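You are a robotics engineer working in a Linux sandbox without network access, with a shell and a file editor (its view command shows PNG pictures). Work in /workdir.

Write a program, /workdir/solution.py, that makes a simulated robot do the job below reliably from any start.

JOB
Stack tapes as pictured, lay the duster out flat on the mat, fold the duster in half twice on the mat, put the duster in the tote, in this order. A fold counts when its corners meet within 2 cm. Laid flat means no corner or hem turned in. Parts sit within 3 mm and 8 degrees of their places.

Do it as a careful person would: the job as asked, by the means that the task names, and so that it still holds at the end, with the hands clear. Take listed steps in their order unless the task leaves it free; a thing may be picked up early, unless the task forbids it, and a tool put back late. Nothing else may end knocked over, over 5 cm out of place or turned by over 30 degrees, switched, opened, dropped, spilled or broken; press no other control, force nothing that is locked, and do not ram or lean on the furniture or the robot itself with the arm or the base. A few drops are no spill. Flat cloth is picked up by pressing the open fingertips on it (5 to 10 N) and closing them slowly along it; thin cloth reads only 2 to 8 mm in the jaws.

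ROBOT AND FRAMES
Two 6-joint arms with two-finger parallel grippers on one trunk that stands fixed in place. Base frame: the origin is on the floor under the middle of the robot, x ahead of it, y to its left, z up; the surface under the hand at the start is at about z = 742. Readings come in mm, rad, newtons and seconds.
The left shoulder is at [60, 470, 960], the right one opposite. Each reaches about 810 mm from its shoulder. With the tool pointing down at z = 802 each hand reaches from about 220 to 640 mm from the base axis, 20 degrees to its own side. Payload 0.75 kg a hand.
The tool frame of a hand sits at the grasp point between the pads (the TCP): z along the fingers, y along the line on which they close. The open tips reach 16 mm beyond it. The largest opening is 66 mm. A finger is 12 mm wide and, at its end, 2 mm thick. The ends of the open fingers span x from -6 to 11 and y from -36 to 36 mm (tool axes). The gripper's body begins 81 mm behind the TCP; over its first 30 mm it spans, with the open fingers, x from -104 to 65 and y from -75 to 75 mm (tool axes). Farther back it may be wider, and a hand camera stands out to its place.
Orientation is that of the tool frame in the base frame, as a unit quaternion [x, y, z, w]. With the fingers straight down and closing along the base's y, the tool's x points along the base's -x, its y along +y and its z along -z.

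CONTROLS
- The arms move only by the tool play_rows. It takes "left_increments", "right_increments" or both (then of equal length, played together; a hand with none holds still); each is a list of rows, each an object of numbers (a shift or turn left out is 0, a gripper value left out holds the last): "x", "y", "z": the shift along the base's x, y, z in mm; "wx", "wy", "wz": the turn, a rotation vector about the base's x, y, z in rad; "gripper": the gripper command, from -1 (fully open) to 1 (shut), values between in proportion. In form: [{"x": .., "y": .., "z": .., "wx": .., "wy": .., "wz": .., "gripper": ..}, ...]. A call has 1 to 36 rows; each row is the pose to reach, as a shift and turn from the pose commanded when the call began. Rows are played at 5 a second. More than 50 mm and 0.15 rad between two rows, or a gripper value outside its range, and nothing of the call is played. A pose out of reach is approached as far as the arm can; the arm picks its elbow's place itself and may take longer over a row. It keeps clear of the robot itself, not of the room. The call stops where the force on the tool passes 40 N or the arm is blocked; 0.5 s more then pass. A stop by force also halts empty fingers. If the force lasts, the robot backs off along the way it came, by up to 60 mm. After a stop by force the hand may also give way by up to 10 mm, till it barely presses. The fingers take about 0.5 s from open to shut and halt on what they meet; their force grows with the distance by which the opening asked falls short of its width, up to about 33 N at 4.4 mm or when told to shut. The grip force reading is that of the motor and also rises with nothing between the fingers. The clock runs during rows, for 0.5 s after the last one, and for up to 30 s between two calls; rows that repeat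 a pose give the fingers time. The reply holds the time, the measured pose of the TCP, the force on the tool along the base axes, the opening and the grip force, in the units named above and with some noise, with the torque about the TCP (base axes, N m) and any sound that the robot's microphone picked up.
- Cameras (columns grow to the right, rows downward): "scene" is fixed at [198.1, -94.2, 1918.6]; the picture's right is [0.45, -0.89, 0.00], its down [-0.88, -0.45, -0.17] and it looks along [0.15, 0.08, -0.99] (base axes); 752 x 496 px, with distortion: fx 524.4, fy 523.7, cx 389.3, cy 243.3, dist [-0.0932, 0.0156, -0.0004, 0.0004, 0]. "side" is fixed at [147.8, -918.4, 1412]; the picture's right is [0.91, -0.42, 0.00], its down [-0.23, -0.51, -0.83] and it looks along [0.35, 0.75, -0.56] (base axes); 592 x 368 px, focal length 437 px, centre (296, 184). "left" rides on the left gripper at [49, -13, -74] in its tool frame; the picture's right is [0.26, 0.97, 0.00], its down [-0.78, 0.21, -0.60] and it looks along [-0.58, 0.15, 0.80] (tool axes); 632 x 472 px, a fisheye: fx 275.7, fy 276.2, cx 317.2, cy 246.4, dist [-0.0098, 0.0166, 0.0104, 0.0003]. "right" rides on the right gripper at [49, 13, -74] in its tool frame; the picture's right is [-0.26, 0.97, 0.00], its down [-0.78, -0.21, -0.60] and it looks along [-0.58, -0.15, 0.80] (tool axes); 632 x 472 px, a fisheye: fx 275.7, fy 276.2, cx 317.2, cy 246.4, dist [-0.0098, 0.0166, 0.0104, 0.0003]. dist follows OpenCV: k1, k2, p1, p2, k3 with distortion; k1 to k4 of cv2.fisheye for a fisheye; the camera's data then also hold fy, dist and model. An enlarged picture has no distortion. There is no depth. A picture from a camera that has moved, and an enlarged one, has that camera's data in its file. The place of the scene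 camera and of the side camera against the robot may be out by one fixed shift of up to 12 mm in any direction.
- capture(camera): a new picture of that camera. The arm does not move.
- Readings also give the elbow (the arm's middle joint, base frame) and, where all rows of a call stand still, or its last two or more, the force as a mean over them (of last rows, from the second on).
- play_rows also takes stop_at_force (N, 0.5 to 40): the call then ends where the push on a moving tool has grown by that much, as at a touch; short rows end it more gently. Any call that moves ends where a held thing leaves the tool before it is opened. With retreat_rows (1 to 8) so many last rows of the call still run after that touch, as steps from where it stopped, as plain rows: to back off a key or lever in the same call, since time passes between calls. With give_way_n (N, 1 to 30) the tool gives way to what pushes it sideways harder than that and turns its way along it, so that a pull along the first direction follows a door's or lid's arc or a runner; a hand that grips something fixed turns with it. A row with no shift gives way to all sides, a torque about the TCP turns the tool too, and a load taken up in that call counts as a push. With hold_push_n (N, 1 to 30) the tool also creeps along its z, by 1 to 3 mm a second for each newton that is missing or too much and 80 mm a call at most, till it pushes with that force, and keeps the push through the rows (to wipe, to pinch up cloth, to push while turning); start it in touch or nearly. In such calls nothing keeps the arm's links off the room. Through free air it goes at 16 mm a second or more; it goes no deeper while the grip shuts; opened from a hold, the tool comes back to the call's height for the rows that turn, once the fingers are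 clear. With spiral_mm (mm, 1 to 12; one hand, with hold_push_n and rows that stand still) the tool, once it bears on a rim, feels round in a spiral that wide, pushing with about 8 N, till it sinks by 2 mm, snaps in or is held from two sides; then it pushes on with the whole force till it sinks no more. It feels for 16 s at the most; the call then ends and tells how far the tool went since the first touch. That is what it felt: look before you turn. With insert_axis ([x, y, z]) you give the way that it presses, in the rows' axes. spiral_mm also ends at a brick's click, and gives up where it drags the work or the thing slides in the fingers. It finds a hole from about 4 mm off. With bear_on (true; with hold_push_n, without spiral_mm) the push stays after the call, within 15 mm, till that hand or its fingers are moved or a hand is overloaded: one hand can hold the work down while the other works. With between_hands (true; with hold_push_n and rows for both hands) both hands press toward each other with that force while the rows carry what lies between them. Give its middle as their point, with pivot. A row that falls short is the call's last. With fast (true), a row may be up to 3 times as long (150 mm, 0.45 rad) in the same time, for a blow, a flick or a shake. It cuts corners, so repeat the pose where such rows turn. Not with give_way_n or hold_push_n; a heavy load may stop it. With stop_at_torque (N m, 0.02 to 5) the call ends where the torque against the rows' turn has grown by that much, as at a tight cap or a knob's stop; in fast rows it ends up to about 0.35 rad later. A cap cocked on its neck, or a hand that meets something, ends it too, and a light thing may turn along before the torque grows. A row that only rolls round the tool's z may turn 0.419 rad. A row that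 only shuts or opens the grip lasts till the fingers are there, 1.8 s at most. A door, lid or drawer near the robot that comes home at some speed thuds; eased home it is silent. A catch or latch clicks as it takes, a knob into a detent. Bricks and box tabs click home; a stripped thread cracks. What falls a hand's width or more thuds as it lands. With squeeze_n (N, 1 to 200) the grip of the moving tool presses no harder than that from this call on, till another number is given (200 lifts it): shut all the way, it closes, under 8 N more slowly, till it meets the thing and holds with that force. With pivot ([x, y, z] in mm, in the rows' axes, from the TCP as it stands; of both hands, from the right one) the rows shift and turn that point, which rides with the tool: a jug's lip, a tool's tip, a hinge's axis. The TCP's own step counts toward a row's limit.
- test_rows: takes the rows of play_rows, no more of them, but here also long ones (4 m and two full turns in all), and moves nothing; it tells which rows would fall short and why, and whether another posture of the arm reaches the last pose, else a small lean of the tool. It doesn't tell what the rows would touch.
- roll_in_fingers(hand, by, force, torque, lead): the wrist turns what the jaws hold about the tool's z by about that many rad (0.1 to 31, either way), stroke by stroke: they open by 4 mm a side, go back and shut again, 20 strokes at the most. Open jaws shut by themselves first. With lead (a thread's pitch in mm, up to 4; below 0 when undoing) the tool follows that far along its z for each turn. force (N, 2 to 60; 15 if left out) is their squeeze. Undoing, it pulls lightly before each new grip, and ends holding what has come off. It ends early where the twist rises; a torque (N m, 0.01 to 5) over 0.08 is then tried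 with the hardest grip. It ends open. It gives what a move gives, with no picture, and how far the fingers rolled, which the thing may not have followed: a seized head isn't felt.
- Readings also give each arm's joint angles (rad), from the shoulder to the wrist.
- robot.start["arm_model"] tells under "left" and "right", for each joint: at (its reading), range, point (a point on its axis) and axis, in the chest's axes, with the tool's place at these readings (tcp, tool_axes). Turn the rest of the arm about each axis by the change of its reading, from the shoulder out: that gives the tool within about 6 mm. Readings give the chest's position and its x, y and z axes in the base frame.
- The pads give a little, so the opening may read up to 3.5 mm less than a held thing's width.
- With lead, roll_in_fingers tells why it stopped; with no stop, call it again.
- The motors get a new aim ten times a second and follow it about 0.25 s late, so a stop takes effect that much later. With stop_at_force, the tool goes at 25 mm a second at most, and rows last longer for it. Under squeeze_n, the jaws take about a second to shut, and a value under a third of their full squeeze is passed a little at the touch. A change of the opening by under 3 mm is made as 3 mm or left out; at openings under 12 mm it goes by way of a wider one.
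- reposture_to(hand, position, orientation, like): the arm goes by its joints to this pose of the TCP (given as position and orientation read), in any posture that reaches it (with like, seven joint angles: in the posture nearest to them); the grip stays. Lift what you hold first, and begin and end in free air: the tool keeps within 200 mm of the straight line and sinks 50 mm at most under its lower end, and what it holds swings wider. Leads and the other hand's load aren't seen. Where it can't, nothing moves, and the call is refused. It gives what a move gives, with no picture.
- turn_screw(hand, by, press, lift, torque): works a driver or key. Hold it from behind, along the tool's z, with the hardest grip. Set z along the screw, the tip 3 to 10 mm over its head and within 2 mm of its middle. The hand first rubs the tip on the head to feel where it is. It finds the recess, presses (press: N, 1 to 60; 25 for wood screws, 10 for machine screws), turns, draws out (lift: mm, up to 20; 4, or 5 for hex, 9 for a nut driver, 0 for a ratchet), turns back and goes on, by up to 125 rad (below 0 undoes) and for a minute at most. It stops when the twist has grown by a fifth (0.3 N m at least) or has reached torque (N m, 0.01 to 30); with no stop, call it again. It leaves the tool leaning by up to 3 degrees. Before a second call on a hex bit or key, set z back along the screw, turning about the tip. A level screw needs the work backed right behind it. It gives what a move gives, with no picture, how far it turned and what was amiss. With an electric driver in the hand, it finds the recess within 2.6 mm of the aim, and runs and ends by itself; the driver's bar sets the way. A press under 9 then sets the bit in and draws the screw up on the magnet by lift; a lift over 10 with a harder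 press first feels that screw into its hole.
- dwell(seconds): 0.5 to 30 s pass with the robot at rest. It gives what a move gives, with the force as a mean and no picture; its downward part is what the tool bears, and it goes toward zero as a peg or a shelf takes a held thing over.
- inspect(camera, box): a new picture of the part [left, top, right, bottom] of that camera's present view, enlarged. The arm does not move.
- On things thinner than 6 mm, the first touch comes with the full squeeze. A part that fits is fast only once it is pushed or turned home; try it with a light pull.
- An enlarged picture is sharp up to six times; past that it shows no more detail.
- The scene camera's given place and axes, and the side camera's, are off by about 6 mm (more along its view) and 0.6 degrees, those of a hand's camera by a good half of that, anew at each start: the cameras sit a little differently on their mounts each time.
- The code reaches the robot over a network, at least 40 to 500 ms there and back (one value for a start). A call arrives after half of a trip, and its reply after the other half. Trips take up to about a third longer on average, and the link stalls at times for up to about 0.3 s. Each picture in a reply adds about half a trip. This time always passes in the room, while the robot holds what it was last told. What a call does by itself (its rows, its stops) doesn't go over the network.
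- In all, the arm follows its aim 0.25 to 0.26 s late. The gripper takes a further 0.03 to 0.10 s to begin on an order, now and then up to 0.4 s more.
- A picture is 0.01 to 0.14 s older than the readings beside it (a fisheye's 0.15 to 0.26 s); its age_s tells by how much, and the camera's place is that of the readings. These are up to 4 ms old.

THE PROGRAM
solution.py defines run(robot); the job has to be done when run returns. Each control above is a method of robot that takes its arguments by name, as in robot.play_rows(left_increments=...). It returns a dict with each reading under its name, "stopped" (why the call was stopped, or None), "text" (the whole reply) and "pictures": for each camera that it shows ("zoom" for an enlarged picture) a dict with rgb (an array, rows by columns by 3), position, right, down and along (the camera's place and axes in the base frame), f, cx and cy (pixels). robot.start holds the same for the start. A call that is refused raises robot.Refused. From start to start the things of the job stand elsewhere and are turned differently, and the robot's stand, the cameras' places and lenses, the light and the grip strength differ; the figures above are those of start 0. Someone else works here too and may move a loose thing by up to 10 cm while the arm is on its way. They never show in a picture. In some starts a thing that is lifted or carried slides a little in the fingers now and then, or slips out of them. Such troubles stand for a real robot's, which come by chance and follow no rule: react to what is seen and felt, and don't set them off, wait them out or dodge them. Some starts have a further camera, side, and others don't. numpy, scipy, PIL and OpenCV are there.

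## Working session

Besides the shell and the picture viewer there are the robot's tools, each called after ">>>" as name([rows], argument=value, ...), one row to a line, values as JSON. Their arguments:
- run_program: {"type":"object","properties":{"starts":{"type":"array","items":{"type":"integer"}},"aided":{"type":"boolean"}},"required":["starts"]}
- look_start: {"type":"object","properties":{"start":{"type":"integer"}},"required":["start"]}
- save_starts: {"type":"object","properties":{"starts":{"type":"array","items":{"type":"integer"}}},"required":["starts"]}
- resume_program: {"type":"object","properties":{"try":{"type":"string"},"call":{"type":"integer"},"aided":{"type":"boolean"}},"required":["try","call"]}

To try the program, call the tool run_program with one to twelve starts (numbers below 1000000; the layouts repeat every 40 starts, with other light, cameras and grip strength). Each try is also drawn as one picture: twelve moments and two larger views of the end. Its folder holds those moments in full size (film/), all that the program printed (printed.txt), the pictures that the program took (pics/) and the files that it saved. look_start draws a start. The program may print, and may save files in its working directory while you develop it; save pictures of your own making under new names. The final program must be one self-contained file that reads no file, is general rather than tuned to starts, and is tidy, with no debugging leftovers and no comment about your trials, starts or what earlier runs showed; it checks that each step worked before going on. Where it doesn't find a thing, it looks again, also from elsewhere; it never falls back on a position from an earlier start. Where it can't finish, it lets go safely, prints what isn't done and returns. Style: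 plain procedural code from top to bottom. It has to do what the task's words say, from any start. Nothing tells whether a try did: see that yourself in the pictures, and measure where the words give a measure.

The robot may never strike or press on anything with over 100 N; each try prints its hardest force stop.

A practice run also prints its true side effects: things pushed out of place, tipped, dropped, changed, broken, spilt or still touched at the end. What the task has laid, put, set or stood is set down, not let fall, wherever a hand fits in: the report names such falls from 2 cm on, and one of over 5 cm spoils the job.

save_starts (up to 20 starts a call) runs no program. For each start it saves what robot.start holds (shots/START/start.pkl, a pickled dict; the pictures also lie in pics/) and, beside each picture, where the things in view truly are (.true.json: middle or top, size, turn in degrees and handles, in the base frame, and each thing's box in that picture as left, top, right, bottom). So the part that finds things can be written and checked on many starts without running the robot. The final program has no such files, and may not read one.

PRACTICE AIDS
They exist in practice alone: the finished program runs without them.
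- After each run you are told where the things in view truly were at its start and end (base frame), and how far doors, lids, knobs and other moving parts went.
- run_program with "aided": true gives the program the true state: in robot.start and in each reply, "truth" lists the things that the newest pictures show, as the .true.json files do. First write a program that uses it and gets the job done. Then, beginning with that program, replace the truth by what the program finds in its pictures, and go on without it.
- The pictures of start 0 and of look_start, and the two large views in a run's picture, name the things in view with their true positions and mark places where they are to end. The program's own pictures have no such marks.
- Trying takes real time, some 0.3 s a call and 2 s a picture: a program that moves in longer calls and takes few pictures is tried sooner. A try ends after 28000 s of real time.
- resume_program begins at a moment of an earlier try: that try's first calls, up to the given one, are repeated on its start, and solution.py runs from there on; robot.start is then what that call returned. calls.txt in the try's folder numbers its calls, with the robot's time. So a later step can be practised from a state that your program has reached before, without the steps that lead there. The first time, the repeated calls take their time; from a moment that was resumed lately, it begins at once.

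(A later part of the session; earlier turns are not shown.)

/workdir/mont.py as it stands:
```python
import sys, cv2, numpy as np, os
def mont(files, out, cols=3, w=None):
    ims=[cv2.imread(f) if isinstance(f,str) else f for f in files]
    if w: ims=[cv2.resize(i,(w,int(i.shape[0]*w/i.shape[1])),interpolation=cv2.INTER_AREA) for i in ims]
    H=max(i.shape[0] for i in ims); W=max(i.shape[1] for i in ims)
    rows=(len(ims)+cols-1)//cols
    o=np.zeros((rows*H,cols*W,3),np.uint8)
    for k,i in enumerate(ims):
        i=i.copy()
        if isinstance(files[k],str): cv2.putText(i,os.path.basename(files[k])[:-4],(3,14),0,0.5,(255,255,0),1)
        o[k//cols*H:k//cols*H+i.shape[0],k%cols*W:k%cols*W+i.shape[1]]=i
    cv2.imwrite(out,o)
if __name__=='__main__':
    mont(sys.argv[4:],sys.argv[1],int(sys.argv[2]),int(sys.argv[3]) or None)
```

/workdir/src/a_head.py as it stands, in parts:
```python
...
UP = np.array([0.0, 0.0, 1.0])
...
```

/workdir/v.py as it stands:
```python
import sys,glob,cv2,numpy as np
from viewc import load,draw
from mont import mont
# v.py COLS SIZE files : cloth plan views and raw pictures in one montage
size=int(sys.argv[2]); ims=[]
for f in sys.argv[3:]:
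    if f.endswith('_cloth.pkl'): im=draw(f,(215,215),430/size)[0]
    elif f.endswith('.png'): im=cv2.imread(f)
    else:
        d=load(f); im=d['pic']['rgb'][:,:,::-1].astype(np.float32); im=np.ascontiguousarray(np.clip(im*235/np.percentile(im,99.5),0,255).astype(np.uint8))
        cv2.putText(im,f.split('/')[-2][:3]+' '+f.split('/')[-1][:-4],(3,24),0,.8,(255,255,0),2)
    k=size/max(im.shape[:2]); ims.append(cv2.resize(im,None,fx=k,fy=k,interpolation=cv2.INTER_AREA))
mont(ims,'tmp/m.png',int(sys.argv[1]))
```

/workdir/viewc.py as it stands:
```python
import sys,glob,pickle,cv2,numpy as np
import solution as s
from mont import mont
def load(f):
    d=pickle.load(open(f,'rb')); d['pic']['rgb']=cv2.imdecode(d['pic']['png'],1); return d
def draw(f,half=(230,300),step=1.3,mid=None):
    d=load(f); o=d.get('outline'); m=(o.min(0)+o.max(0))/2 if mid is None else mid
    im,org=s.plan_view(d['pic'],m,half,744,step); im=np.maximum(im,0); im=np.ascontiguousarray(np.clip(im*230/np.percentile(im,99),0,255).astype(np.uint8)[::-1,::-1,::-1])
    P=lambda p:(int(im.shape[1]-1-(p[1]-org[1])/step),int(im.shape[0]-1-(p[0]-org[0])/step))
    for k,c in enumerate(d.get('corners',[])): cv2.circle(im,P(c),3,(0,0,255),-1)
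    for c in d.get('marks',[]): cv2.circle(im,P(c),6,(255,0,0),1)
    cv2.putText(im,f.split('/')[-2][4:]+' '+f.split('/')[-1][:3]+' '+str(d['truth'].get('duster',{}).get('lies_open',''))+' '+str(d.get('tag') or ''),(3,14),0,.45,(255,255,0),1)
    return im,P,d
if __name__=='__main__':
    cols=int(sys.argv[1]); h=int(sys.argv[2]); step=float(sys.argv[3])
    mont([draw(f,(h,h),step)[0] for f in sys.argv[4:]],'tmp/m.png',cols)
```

>>> run_program(starts=[0,1,2,3,4,5,6,7,9,10,12,17], aided=true)

```text
start 0: the program ran to its end; ended at 687 s after 382 calls; force stops 2, the hardest at 44 N; side effects: none; picture: runs/061_start0/film.png
truly, at the start (base frame, mm): black tape roll middle [372.0, 129.0, 749.0], turned 34.0 degrees; red tape roll middle [277.0, 145.0, 749.0], turned 92.0 degrees; green tape roll middle [330.0, 399.0, 749.0], turned 91.0 degrees; yellow tape roll middle [356.0, 279.0, 749.0], turned -162.0 degrees; duster middle [538.0, 201.0, 758.0], its own corners [[592.0, 240.0, 741.0], [631.0, 174.0, 754.0], [463.0, 193.0, 741.0], [465.0, 296.0, 741.0]], 26% lying open; mat top [418.0, -118.0, 742.0], turned -90.0 degrees; tote top [463.0, -453.0, 744.0], turned -90.0 degrees
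truly, at the end (base frame, mm): black tape roll middle [301.0, -453.0, 753.0], turned -43.0 degrees; red tape roll middle [303.0, -454.0, 772.0], turned 13.0 degrees; green tape roll middle [303.0, -453.0, 791.0], turned -18.0 degrees; yellow tape roll middle [302.0, -454.0, 810.0], turned 107.0 degrees; duster middle [419.0, -87.0, 746.0], its own corners [[280.0, -237.0, 743.0], [307.0, 33.0, 765.0], [515.0, -75.0, 744.0], [586.0, -211.0, 744.0]], 71% lying open; mat top [418.0, -118.0, 742.0], turned -90.0 degrees; tote top [463.0, -453.0, 744.0], turned -90.0 degrees; tote middle [418.0, -453.0, 782.0], turned -90.0 degrees
EXC Unfinished('the duster could not be laid flat') (1472, 'lay_flat')

start 1: the program ran to its end; ended at 611 s after 382 calls; force stops 0; side effects: none; picture: runs/061_start1/film.png
truly, at the start (base frame, mm): black tape roll middle [525.0, 412.0, 749.0], turned 58.0 degrees; red tape roll middle [343.0, 210.0, 749.0], turned 155.0 degrees; green tape roll middle [319.0, 369.0, 749.0], turned -18.0 degrees; yellow tape roll middle [419.0, 346.0, 749.0], turned -157.0 degrees; duster middle [616.0, 268.0, 756.0], its own corners [[679.0, 279.0, 741.0], [691.0, 197.0, 753.0], [553.0, 296.0, 741.0], [586.0, 368.0, 741.0]], 26% lying open; mat top [468.0, -68.0, 742.0], turned -90.0 degrees; tote top [513.0, -403.0, 744.0], turned -90.0 degrees; tote middle [468.0, -403.0, 782.0], turned -90.0 degrees
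truly, at the end (base frame, mm): black tape roll middle [353.0, -403.0, 753.0], turned -41.0 degrees; red tape roll middle [351.0, -402.0, 772.0], turned 92.0 degrees; green tape roll middle [352.0, -402.0, 791.0], turned -111.0 degrees; yellow tape roll middle [353.0, -402.0, 810.0], turned 116.0 degrees; duster middle [504.0, -398.0, 750.0], its own corners [[581.0, -328.0, 756.0], [588.0, -322.0, 759.0], [566.0, -309.0, 745.0], [563.0, -333.0, 745.0]], 27% lying open; mat top [468.0, -68.0, 742.0], turned -90.0 degrees; tote top [513.0, -403.0, 744.0], turned -90.0 degrees; tote middle [468.0, -403.0, 782.0], turned -90.0 degrees; wire hank middle [345.0, -881.0, 753.0], turned 90.0 degrees; wire hank middle [433.0, -924.0, 753.0], turned 90.0 degrees

start 2: the program ran to its end; ended at 821 s after 412 calls; force stops 0; side effects: none; picture: runs/061_start2/film.png
truly, at the start (base frame, mm): black tape roll middle [446.0, 163.0, 749.0], turned -5.0 degrees; red tape roll middle [398.0, 360.0, 749.0], turned 92.0 degrees; green tape roll middle [351.0, 205.0, 749.0], turned -76.0 degrees; yellow tape roll middle [299.0, 311.0, 749.0], turned -169.0 degrees; duster middle [623.0, 318.0, 759.0], its own corners [[687.0, 338.0, 741.0], [683.0, 247.0, 748.0], [525.0, 345.0, 743.0], [560.0, 402.0, 744.0]], 22% lying open; mat top [468.0, -68.0, 742.0], turned -90.0 degrees; tote top [513.0, -403.0, 744.0], turned -90.0 degrees
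truly, at the end (base frame, mm): black tape roll middle [354.0, -403.0, 753.0], turned -70.0 degrees; red tape roll middle [354.0, -403.0, 772.0], turned 4.0 degrees; green tape roll middle [352.0, -403.0, 791.0], turned -140.0 degrees; yellow tape roll middle [352.0, -404.0, 810.0], turned 119.0 degrees; duster middle [454.0, -91.0, 745.0], its own corners [[322.0, 87.0, 749.0], [631.0, 32.0, 744.0], [525.0, -239.0, 753.0], [339.0, -185.0, 743.0]], 91% lying open; mat top [468.0, -68.0, 742.0], turned -90.0 degrees; tote top [513.0, -403.0, 744.0], turned -90.0 degrees; tote middle [468.0, -403.0, 782.0], turned -90.0 degrees
EXC Unfinished('the duster could not be laid flat') (1472, 'lay_flat')

start 3: the program ran to its end; ended at 777 s after 397 calls; force stops 0; side effects: none; picture: runs/061_start3/film.png
truly, at the start (base frame, mm): black tape roll middle [424.0, 278.0, 749.0], turned 124.0 degrees; red tape roll middle [339.0, 471.0, 749.0], turned -166.0 degrees; green tape roll middle [475.0, 504.0, 749.0], turned 110.0 degrees; yellow tape roll middle [316.0, 306.0, 749.0], turned 169.0 degrees; duster middle [578.0, 340.0, 758.0], its own corners [[629.0, 381.0, 741.0], [667.0, 300.0, 755.0], [513.0, 340.0, 741.0], [504.0, 439.0, 741.0]], 25% lying open; mat top [468.0, 32.0, 742.0], turned -90.0 degrees; tote top [513.0, -303.0, 744.0], turned -90.0 degrees; tote middle [468.0, -303.0, 782.0], turned -90.0 degrees
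truly, at the end (base frame, mm): black tape roll middle [351.0, -303.0, 753.0], turned 63.0 degrees; red tape roll middle [353.0, -302.0, 772.0], turned 105.0 degrees; green tape roll middle [353.0, -304.0, 791.0], turned 16.0 degrees; yellow tape roll middle [352.0, -303.0, 810.0], turned 105.0 degrees; duster middle [467.0, 18.0, 746.0], its own corners [[308.0, -125.0, 743.0], [321.0, 174.0, 743.0], [632.0, 163.0, 752.0], [577.0, -104.0, 750.0]], 89% lying open; mat top [468.0, 32.0, 742.0], turned -90.0 degrees; tote top [513.0, -303.0, 744.0], turned -90.0 degrees; tote middle [468.0, -303.0, 782.0], turned -90.0 degrees
EXC Unfinished('the duster could not be laid flat') (1472, 'lay_flat')

start 4: the program ran to its end; ended at 826 s after 406 calls; force stops 0; side effects: none; picture: runs/061_start4/film.png
truly, at the start (base frame, mm): black tape roll middle [325.0, 465.0, 749.0], turned 93.0 degrees; red tape roll middle [407.0, 250.0, 749.0], turned -122.0 degrees; green tape roll middle [400.0, 371.0, 749.0], turned 99.0 degrees; yellow tape roll middle [307.0, 199.0, 751.0], turned -35.0 degrees; duster middle [594.0, 307.0, 758.0], its own corners [[643.0, 342.0, 741.0], [678.0, 278.0, 762.0], [496.0, 234.0, 741.0], [503.0, 389.0, 741.0]], 26% lying open; mat top [468.0, -18.0, 742.0], turned -90.0 degrees; tote top [513.0, -353.0, 744.0], turned -90.0 degrees; tote middle [468.0, -353.0, 782.0], turned -90.0 degrees
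truly, at the end (base frame, mm): black tape roll middle [352.0, -352.0, 753.0], turned 3.0 degrees; red tape roll middle [351.0, -352.0, 772.0], turned 173.0 degrees; green tape roll middle [353.0, -352.0, 791.0], turned 18.0 degrees; yellow tape roll middle [353.0, -352.0, 810.0], turned -82.0 degrees; duster middle [493.0, -307.0, 756.0], its own corners [[572.0, -274.0, 752.0], [570.0, -261.0, 750.0], [455.0, -170.0, 743.0], [447.0, -180.0, 745.0]], 28% lying open; mat top [468.0, -18.0, 742.0], turned -90.0 degrees; tote top [513.0, -353.0, 744.0], turned -90.0 degrees; wire hank middle [345.0, -831.0, 753.0], turned 90.0 degrees; tote middle [468.0, -353.0, 782.0], turned -90.0 degrees; wire hank middle [433.0, -874.0, 753.0], turned 90.0 degrees; wire hank middle [332.0, -918.0, 753.0], turned 90.0 degrees

start 5: the program ran to its end; ended at 760 s after 448 calls; force stops 4, the hardest at 40 N; side effects: none; picture: runs/061_start5/film.png
truly, at the start (base frame, mm): black tape roll middle [407.0, 257.0, 749.0], turned 99.0 degrees; red tape roll middle [361.0, 141.0, 751.0], turned -82.0 degrees; green tape roll middle [315.0, 262.0, 749.0], turned -79.0 degrees; yellow tape roll middle [422.0, 347.0, 749.0], turned 127.0 degrees; duster middle [575.0, 336.0, 757.0], its own corners [[634.0, 350.0, 741.0], [635.0, 268.0, 762.0], [492.0, 344.0, 742.0], [531.0, 434.0, 741.0]], 26% lying open; mat top [468.0, -68.0, 742.0], turned -90.0 degrees; tote top [513.0, -403.0, 744.0], turned -90.0 degrees
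truly, at the end (base frame, mm): black tape roll middle [351.0, -403.0, 753.0], turned 26.0 degrees; red tape roll middle [353.0, -402.0, 772.0], turned -145.0 degrees; green tape roll middle [353.0, -402.0, 791.0], turned -151.0 degrees; yellow tape roll middle [353.0, -404.0, 810.0], turned 122.0 degrees; duster middle [499.0, -418.0, 751.0], its own corners [[587.0, -345.0, 750.0], [554.0, -321.0, 747.0], [572.0, -325.0, 745.0], [444.0, -483.0, 779.0]], 26% lying open; mat top [468.0, -68.0, 742.0], turned -90.0 degrees; tote top [513.0, -403.0, 744.0], turned -90.0 degrees; tote middle [468.0, -403.0, 782.0], turned -90.0 degrees; wire hank middle [345.0, -881.0, 753.0], turned 90.0 degrees; wire hank middle [433.0, -924.0, 753.0], turned 90.0 degrees

start 6: the program ran to its end; ended at 279 s after 172 calls; force stops 0; side effects: none; picture: runs/061_start6/film.png
truly, at the start (base frame, mm): black tape roll middle [409.0, 356.0, 749.0], turned 82.0 degrees; red tape roll middle [339.0, 245.0, 751.0], turned 151.0 degrees; green tape roll middle [347.0, 522.0, 749.0], turned -6.0 degrees; yellow tape roll middle [300.0, 395.0, 749.0], turned 81.0 degrees; duster middle [617.0, 348.0, 757.0], its own corners [[662.0, 391.0, 741.0], [704.0, 312.0, 755.0], [519.0, 322.0, 741.0], [591.0, 463.0, 741.0]], 26% lying open; mat top [468.0, 32.0, 742.0], turned -90.0 degrees; tote top [513.0, -303.0, 744.0], turned -90.0 degrees; tote middle [468.0, -303.0, 782.0], turned -90.0 degrees
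truly, at the end (base frame, mm): black tape roll middle [353.0, -302.0, 753.0], turned 15.0 degrees; red tape roll middle [353.0, -303.0, 772.0], turned 103.0 degrees; green tape roll middle [353.0, -303.0, 791.0], turned -105.0 degrees; yellow tape roll middle [408.0, -169.0, 764.0], turned 54.0 degrees; duster middle [617.0, 348.0, 757.0], its own corners [[662.0, 391.0, 741.0], [704.0, 312.0, 755.0], [519.0, 322.0, 741.0], [591.0, 463.0, 741.0]], 26% lying open; mat top [468.0, 32.0, 742.0], turned -90.0 degrees; tote top [513.0, -303.0, 744.0], turned -90.0 degrees; wire hank middle [345.0, -781.0, 753.0], turned 90.0 degrees; wire hank middle [331.0, -868.0, 753.0], turned 90.0 degrees; tote middle [468.0, -303.0, 782.0], turned -90.0 degrees; wire hank middle [438.0, -923.0, 753.0], turned 90.0 degrees; wire hank middle [336.0, -960.0, 753.0], turned 90.0 degrees
EXC Unfinished('the yellow tape was not found') (761, 'see_tapes')

start 7: the program ran to its end; ended at 721 s after 389 calls; force stops 0; side effects: none; picture: runs/061_start7/film.png
truly, at the start (base frame, mm): black tape roll middle [424.0, 220.0, 749.0], turned -175.0 degrees; red tape roll middle [304.0, 242.0, 749.0], turned -93.0 degrees; green tape roll middle [349.0, 482.0, 749.0], turned -36.0 degrees; yellow tape roll middle [389.0, 306.0, 749.0], turned 105.0 degrees; duster middle [586.0, 324.0, 757.0], its own corners [[641.0, 347.0, 741.0], [661.0, 268.0, 751.0], [502.0, 335.0, 741.0], [563.0, 446.0, 741.0]], 27% lying open; mat top [468.0, -18.0, 742.0], turned -90.0 degrees; tote top [513.0, -353.0, 744.0], turned -90.0 degrees; tote middle [468.0, -353.0, 782.0], turned -90.0 degrees
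truly, at the end (base frame, mm): black tape roll middle [352.0, -352.0, 753.0], turned 124.0 degrees; red tape roll middle [353.0, -352.0, 772.0], turned -147.0 degrees; green tape roll middle [352.0, -353.0, 791.0], turned -140.0 degrees; yellow tape roll middle [352.0, -354.0, 810.0], turned 37.0 degrees; duster middle [469.0, 10.0, 743.0], its own corners [[316.0, -154.0, 744.0], [631.0, -139.0, 744.0], [619.0, 172.0, 748.0], [312.0, 145.0, 743.0]], 99% lying open; mat top [468.0, -18.0, 742.0], turned -90.0 degrees; tote top [513.0, -353.0, 744.0], turned -90.0 degrees; tote middle [468.0, -353.0, 782.0], turned -90.0 degrees
EXC Unfinished('the duster could not be laid flat') (1472, 'lay_flat')

start 9: the program ran to its end; ended at 703 s after 374 calls; force stops 0; side effects: none; picture: runs/061_start9/film.png
truly, at the start (base frame, mm): black tape roll middle [408.0, 308.0, 749.0], turned 62.0 degrees; red tape roll middle [290.0, 178.0, 749.0], turned -19.0 degrees; green tape roll middle [427.0, 151.0, 750.0], turned -67.0 degrees; yellow tape roll middle [416.0, 431.0, 749.0], turned -74.0 degrees; duster middle [558.0, 332.0, 758.0], its own corners [[614.0, 348.0, 741.0], [622.0, 265.0, 758.0], [460.0, 333.0, 741.0], [478.0, 420.0, 741.0]], 26% lying open; mat top [468.0, -68.0, 742.0], turned -90.0 degrees; tote top [513.0, -403.0, 744.0], turned -90.0 degrees; tote middle [468.0, -403.0, 782.0], turned -90.0 degrees
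truly, at the end (base frame, mm): black tape roll middle [354.0, -403.0, 753.0], turned -20.0 degrees; red tape roll middle [354.0, -404.0, 772.0], turned -72.0 degrees; green tape roll middle [354.0, -403.0, 791.0], turned -130.0 degrees; yellow tape roll middle [353.0, -404.0, 810.0], turned -174.0 degrees; duster middle [539.0, -8.0, 747.0], its own corners [[579.0, 165.0, 775.0], [489.0, -93.0, 758.0], [494.0, -169.0, 749.0], [404.0, 72.0, 769.0]], 62% lying open; mat top [468.0, -68.0, 742.0], turned -90.0 degrees; tote top [514.0, -403.0, 744.0], turned -90.0 degrees; tote middle [469.0, -403.0, 782.0], turned -90.0 degrees; tote leaflet middle [792.0, -180.0, 873.0], turned -88.0 degrees
EXC Unfinished('the duster could not be laid flat') (1472, 'lay_flat')

start 10: the program ran to its end; ended at 759 s after 427 calls; force stops 1, the hardest at 40 N; side effects: none; picture: runs/061_start10/film.png
truly, at the start (base frame, mm): black tape roll middle [398.0, 278.0, 749.0], turned 87.0 degrees; red tape roll middle [309.0, 293.0, 749.0], turned -79.0 degrees; green tape roll middle [431.0, 434.0, 749.0], turned -51.0 degrees; yellow tape roll middle [304.0, 426.0, 749.0], turned 30.0 degrees; duster middle [642.0, 344.0, 761.0], its own corners [[677.0, 403.0, 741.0], [728.0, 325.0, 747.0], [552.0, 318.0, 741.0], [603.0, 365.0, 741.0]], 20% lying open; mat top [468.0, -18.0, 742.0], turned -90.0 degrees; tote top [513.0, -353.0, 744.0], turned -90.0 degrees; tote middle [468.0, -353.0, 782.0], turned -90.0 degrees
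truly, at the end (base frame, mm): black tape roll middle [352.0, -354.0, 753.0], turned 28.0 degrees; red tape roll middle [353.0, -353.0, 772.0], turned -140.0 degrees; green tape roll middle [353.0, -354.0, 791.0], turned -141.0 degrees; yellow tape roll middle [353.0, -353.0, 810.0], turned -57.0 degrees; duster middle [496.0, -372.0, 751.0], its own corners [[576.0, -284.0, 760.0], [436.0, -446.0, 771.0], [580.0, -305.0, 745.0], [568.0, -281.0, 747.0]], 26% lying open; mat top [468.0, -18.0, 742.0], turned -90.0 degrees; tote top [513.0, -353.0, 744.0], turned -90.0 degrees; wire hank middle [345.0, -831.0, 753.0], turned 90.0 degrees; tote middle [468.0, -353.0, 782.0], turned -90.0 degrees; wire hank middle [433.0, -874.0, 753.0], turned 90.0 degrees; wire hank middle [331.0, -918.0, 753.0], turned 90.0 degrees

start 12: the program ran to its end; ended at 998 s after 444 calls; force stops 0; side effects: none; picture: runs/061_start12/film.png
truly, at the start (base frame, mm): black tape roll middle [418.0, 158.0, 749.0], turned -95.0 degrees; red tape roll middle [323.0, 193.0, 749.0], turned -99.0 degrees; green tape roll middle [319.0, 372.0, 749.0], turned 30.0 degrees; yellow tape roll middle [323.0, 277.0, 749.0], turned 84.0 degrees; duster middle [598.0, 289.0, 758.0], its own corners [[658.0, 317.0, 741.0], [683.0, 238.0, 753.0], [511.0, 287.0, 744.0], [510.0, 387.0, 741.0]], 28% lying open; mat top [468.0, -68.0, 742.0], turned -90.0 degrees; tote top [513.0, -403.0, 744.0], turned -90.0 degrees
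truly, at the end (base frame, mm): black tape roll middle [353.0, -403.0, 753.0], turned -159.0 degrees; red tape roll middle [353.0, -403.0, 772.0], turned -156.0 degrees; green tape roll middle [352.0, -404.0, 791.0], turned -54.0 degrees; yellow tape roll middle [353.0, -404.0, 810.0], turned 16.0 degrees; duster middle [487.0, 5.0, 746.0], its own corners [[579.0, 206.0, 741.0], [326.0, 36.0, 747.0], [490.0, -215.0, 753.0], [416.0, -11.0, 747.0]], 59% lying open; mat top [468.0, -68.0, 742.0], turned -90.0 degrees; tote top [513.0, -403.0, 744.0], turned -90.0 degrees; tote middle [468.0, -403.0, 782.0], turned -90.0 degrees; tote leaflet middle [829.0, -16.0, 873.0], turned -77.0 degrees
EXC Unfinished('the duster could not be laid flat') (1472, 'lay_flat')

start 17: the program ran to its end; ended at 860 s after 494 calls; force stops 2, the hardest at 40 N; side effects: none; picture: runs/061_start17/film.png
truly, at the start (base frame, mm): black tape roll middle [471.0, 353.0, 749.0], turned 94.0 degrees; red tape roll middle [318.0, 240.0, 751.0], turned -121.0 degrees; green tape roll middle [433.0, 460.0, 749.0], turned 2.0 degrees; yellow tape roll middle [361.0, 374.0, 749.0], turned 111.0 degrees; duster middle [675.0, 379.0, 758.0], its own corners [[727.0, 413.0, 741.0], [758.0, 337.0, 754.0], [592.0, 381.0, 741.0], [600.0, 481.0, 741.0]], 25% lying open; mat top [518.0, 82.0, 742.0], turned -90.0 degrees; tote top [563.0, -253.0, 744.0], turned -90.0 degrees; tote middle [518.0, -253.0, 782.0], turned -90.0 degrees
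truly, at the end (base frame, mm): black tape roll middle [399.0, -255.0, 753.0], turned 31.0 degrees; red tape roll middle [400.0, -254.0, 772.0], turned -158.0 degrees; green tape roll middle [401.0, -255.0, 791.0], turned -73.0 degrees; yellow tape roll middle [400.0, -256.0, 810.0], turned 51.0 degrees; duster middle [505.0, 99.0, 745.0], its own corners [[658.0, 261.0, 743.0], [360.0, 230.0, 748.0], [369.0, -67.0, 744.0], [657.0, -54.0, 743.0]], 95% lying open; mat top [518.0, 82.0, 742.0], turned -90.0 degrees; tote top [561.0, -254.0, 744.0], turned -90.0 degrees; tote middle [516.0, -254.0, 782.0], turned -90.0 degrees
EXC Unfinished('the duster could not be laid flat') (1472, 'lay_flat')
```

```bash
cd /workdir; cat > seq.sh <<'E'
#!/bin/bash
# seq.sh RUN : one line a start
for d in runs/$1_*; do echo -n "${d#runs/???_start}: "; grep -E "cloth open|ACTION|tail|taut|GIVE|stopped|FLAT|F1|F2|END|PAIRS" $d/notes.txt | sed -E -e 's/^\[([0-9]*)[^]]*\] /\1|/; s/([0-9]*)\|cloth open 0?([0-9.]*).*/\2@\1/; s/^[0-9]*\|//; s/ACTION //; s/taut ([0-9]*) away (.).*/S\1\2/; s/tail /t/; s/GIVE UP.*/GU/; s/stopped: stopped in row [0-9]* \((.)[a-z ]*\): (the held|.{12}).*/<\1 \2>/; s/PAIRS \[\(\[[^]]*\], ([0-9]*)\), \(\[[^]]*\], ([0-9]*).*/P\1,\2/; s/(FLAT|F1|F2|END) \[\[.*spread /\1:/; s/(F.) ok (.).*/\1\2/' | tr '\n' ' '; echo; done
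E
chmod +x seq.sh; ./seq.sh 061; python3 v.py 10 196 $(for s in 0 2 3 7 9 12 17; do ls runs/061_start$s/*_cloth.pkl > tmp/l; for i in 2 3 4 5 6 7 8 9 10 11; do sed -n ${i}p tmp/l | grep . || echo tmp/blank.png; done; done) 2>&1 | tail -1
```

```text
0: .25@180 open .32@197 t295 .11@202 t154 .18@207 open .44@225 t374 S343T .48@253 hem S263F .65@284 hem <r the arm was > GU .65@293 hem <l the force on> GU .65@302 open <l the held> .42@320 t385 <r the held> S374T .52@351 hem S226F .71@379 hem <l the force on> GU     o = lay_flat(); tc('FLAT') 
1: .26@192 open .47@210 t388 S265T .87@235 hem S247F .98@259 FLAT:439 .49@292 F1T F1:298 P4,42 .27@349 F2T F2:183 <r the held> .26@381 END:31 
10: .20@167 open GU .21@184 open <l the held> .38@203 t303 S306T .60@231 hem <l the held> S248F .98@259 hem <l the held> GU .99@280 hem <l the arm was > GU .99@289 hem <l the arm was > GU .99@298 hem <r the force on> GU .99@305 FLAT:438 .48@338 F1T F1:305 P8,22 <l the held> .25@394 F2T F2:213 <r the held> .25@426 END:214 
12: .27@179 open .35@196 t343 S330T .43@223 open <l the held> .31@242 t386 .34@247 t397 S355T .49@273 hem S245F .72@301 hem <r the held> S210T .88@328 hem S248F .95@354 hem S220T .97@377 hem <r the held> S225F .84@404 open .45@419 t401 S369T     o = lay_flat(); tc('FLAT') 
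17: .24@279 open .43@294 t351 S398T .49@326 hem GU .47@348 open <l the held> .42@367 t393 .45@372 t397 S368T .44@399 hem S208F .79@425 hem S231F .89@453 hem <l the arm was > GU .89@462 hem <r the force on> GU .89@469 hem <r the force on> <r the held> S238F     o = lay_flat(); tc('FLAT') 
2: .22@179 open .39@197 t351 S346T .51@226 hem <l the held> S249F .97@253 hem S235T .98@277 hem <r the held> S245F .93@303 hem <r the held> S232T .98@331 hem <r the held> S207F .92@361 hem S235F .94@387 hem S231F     o = lay_flat(); tc('FLAT') 
3: .24@166 open .48@183 t371 S374T .57@210 hem S229F .94@235 hem S237F .93@258 hem S178F .93@282 hem <l the held> GU .94@304 hem S171F .81@329 open .39@345 t386 S340T .57@371 hem S238F     o = lay_flat(); tc('FLAT') 
4: .26@167 open .37@183 t399 S350T .59@208 hem <r the held> GU .59@229 hem S230F .91@257 hem S245T .98@284 FLAT:441 .47@317 F1T F1:306 P3,5 .27@374 F2T F2:24 <r the held> .27@405 END:157 
5: .25@169 open .36@187 t365 S342T .40@212 hem S279F .72@247 hem <r the held> S177T .73@275 hem S244F .98@300 hem <l the force on> GU .98@307 hem <l the force on> GU .98@316 hem <r the force on> GU .98@323 FLAT:437 .49@357 F1T F1:315 P7,26 <l the held> <r the force on> .24@415 F2T F2:203 <r the held> .25@447 END:206 
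6: <r the held> 
7: .26@167 open .41@182 t376 S305T .64@210 hem S226F .99@238 hem <r the held> S243F .99@264 hem S248F 1.00@290 hem <r the held> S246F 1.00@317 hem S246F .99@342 hem S251F .99@368 hem S247F     o = lay_flat(); tc('FLAT') 
9: .26@166 open .41@183 t359 S298T .65@208 hem S218F .95@233 hem <r the held> S217F .90@260 open .36@275 t360 S367T .39@307 open .43@322 t372 S304T .61@353 hem GU .61@362 hem GU .61@370 hem <r the arm was > GU     o = lay_flat(); tc('FLAT') 
AttributeError: 'NoneType' object has no attribute 'shape'
```

```bash
cd /workdir && python3 -c "
import cv2,numpy as np; cv2.imwrite('tmp/blank.png',np.zeros((200,200,3),np.uint8))"; python3 v.py 10 196 $(for s in 0 2 3 7 9 12 17; do ls runs/061_start$s/*_cloth.pkl > tmp/l; for i in 2 3 4 5 6 7 8 9 10 11; do sed -n ${i}p tmp/l | grep . || echo tmp/blank.png; done; done); grep -h "flat? open [01].[09][0-9][0-9]" runs/061_start{7,5,10,2}/notes.txt | cut -c1-200 | sed 's/^\[[^]]*\] flat? //; s/\.0//g; s/  */ /g' | awk '$2>0.95'
```

```text
open 0.991 sides [319. 309.4 317.7 316.5] gaps [ 1. 4.9 0.4 18. ] stray 14.3 at [[-164, -142], [155, -146], [155, 164], [-163, 175]]
open 0.991 sides [316.8 320. 309.9 316.1] gaps [16.3 1.9 5.3 0.4] stray 13.1 at [[-162, 176], [-151, -141], [169, -129], [154, 181]]
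open 0.997 sides [317.9 318. 310.9 318.8] gaps [15.5 0.8 4.7 1.3] stray 12.2 at [[-162, 176], [-160, -142], [158, -142], [157, 168]]
open 0.996 sides [318.5 319.3 311. 317. ] gaps [14.7 2.1 5.1 1. ] stray 12.4 at [[-163, 177], [-149, -141], [170, -125], [154, 185]]
open 0.993 sides [318. 317.9 312. 315.9] gaps [16.7 0.4 5. 1.6] stray 13.9 at [[-165, 180], [-149, -138], [169, -122], [151, 190]]
open 0.995 sides [316.8 319.4 311.9 316.9] gaps [16.8 1.2 4.8 2.4] stray 13.7 at [[-162, 185], [-152, -132], [167, -121], [154, 191]]
open 0.982 sides [314.6 313.5 317.1 313.8] gaps [ 5.9 4.9 2.3 16.5] stray 15.4 at [[-160, -137], [155, -151], [170, 162], [-147, 176]]
open 0.982 sides [314.6 313.5 317.2 313.8] gaps [ 5.9 4.9 2.3 16.6] stray 15 at [[-160, -137], [155, -151], [170, 162], [-147, 176]]
open 0.984 sides [314.7 313.5 317.5 314.2] gaps [ 5.9 5.1 2.3 13.3] stray 12.6 at [[-160, -137], [155, -152], [170, 162], [-147, 177]]
open 0.984 sides [314.6 313.3 317.6 314.3] gaps [ 5.8 5.2 2.2 13.3] stray 13 at [[-160, -137], [155, -151], [170, 161], [-147, 177]]
open 0.983 sides [312.1 313.9 311.4 321. ] gaps [ 4.3 15.7 4.7 2.5] stray 17.5 at [[-168, 166], [-159, -146], [155, -139], [153, 172]]
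open 0.990 sides [312.9 316.4 319.5 315.6] gaps [ 5.1 16.1 9.1 3.8] stray 11.9 at [[-161, 165], [-156, -148], [161, -152], [154, 167]]
open 0.991 sides [312.6 316.3 320.1 316.1] gaps [ 4.8 16.2 9.2 4.3] stray 11.9 at [[-161, 164], [-156, -148], [160, -153], [155, 167]]
open 0.988 sides [312.6 313.5 320. 317. ] gaps [ 5.8 14.1 9.2 4. ] stray 11.2 at [[-162, 164], [-153, -148], [160, -153], [155, 167]]
open 0.988 sides [312.4 314.1 319.6 316.6] gaps [ 5.4 14.2 9.1 4. ] stray 11.4 at [[-162, 165], [-154, -148], [160, -152], [155, 167]]
open 0.968 sides [314.6 307.5 308.5 319.5] gaps [11.7 6.6 2.1 9.5] stray 12.2 at [[-169, 169], [-153, -145], [154, -130], [150, 178]]
open 0.984 sides [315.3 311.7 313.3 318.5] gaps [ 5.7 5.1 10.7 6.9] stray 7.6 at [[-155, 162], [-147, -154], [164, -141], [164, 172]]
open 0.983 sides [317.5 313.3 308.6 317.2] gaps [ 5.1 6.2 2.2 16.6] stray 13.2 at [[-164, 179], [-151, -138], [162, -125], [153, 183]]
```

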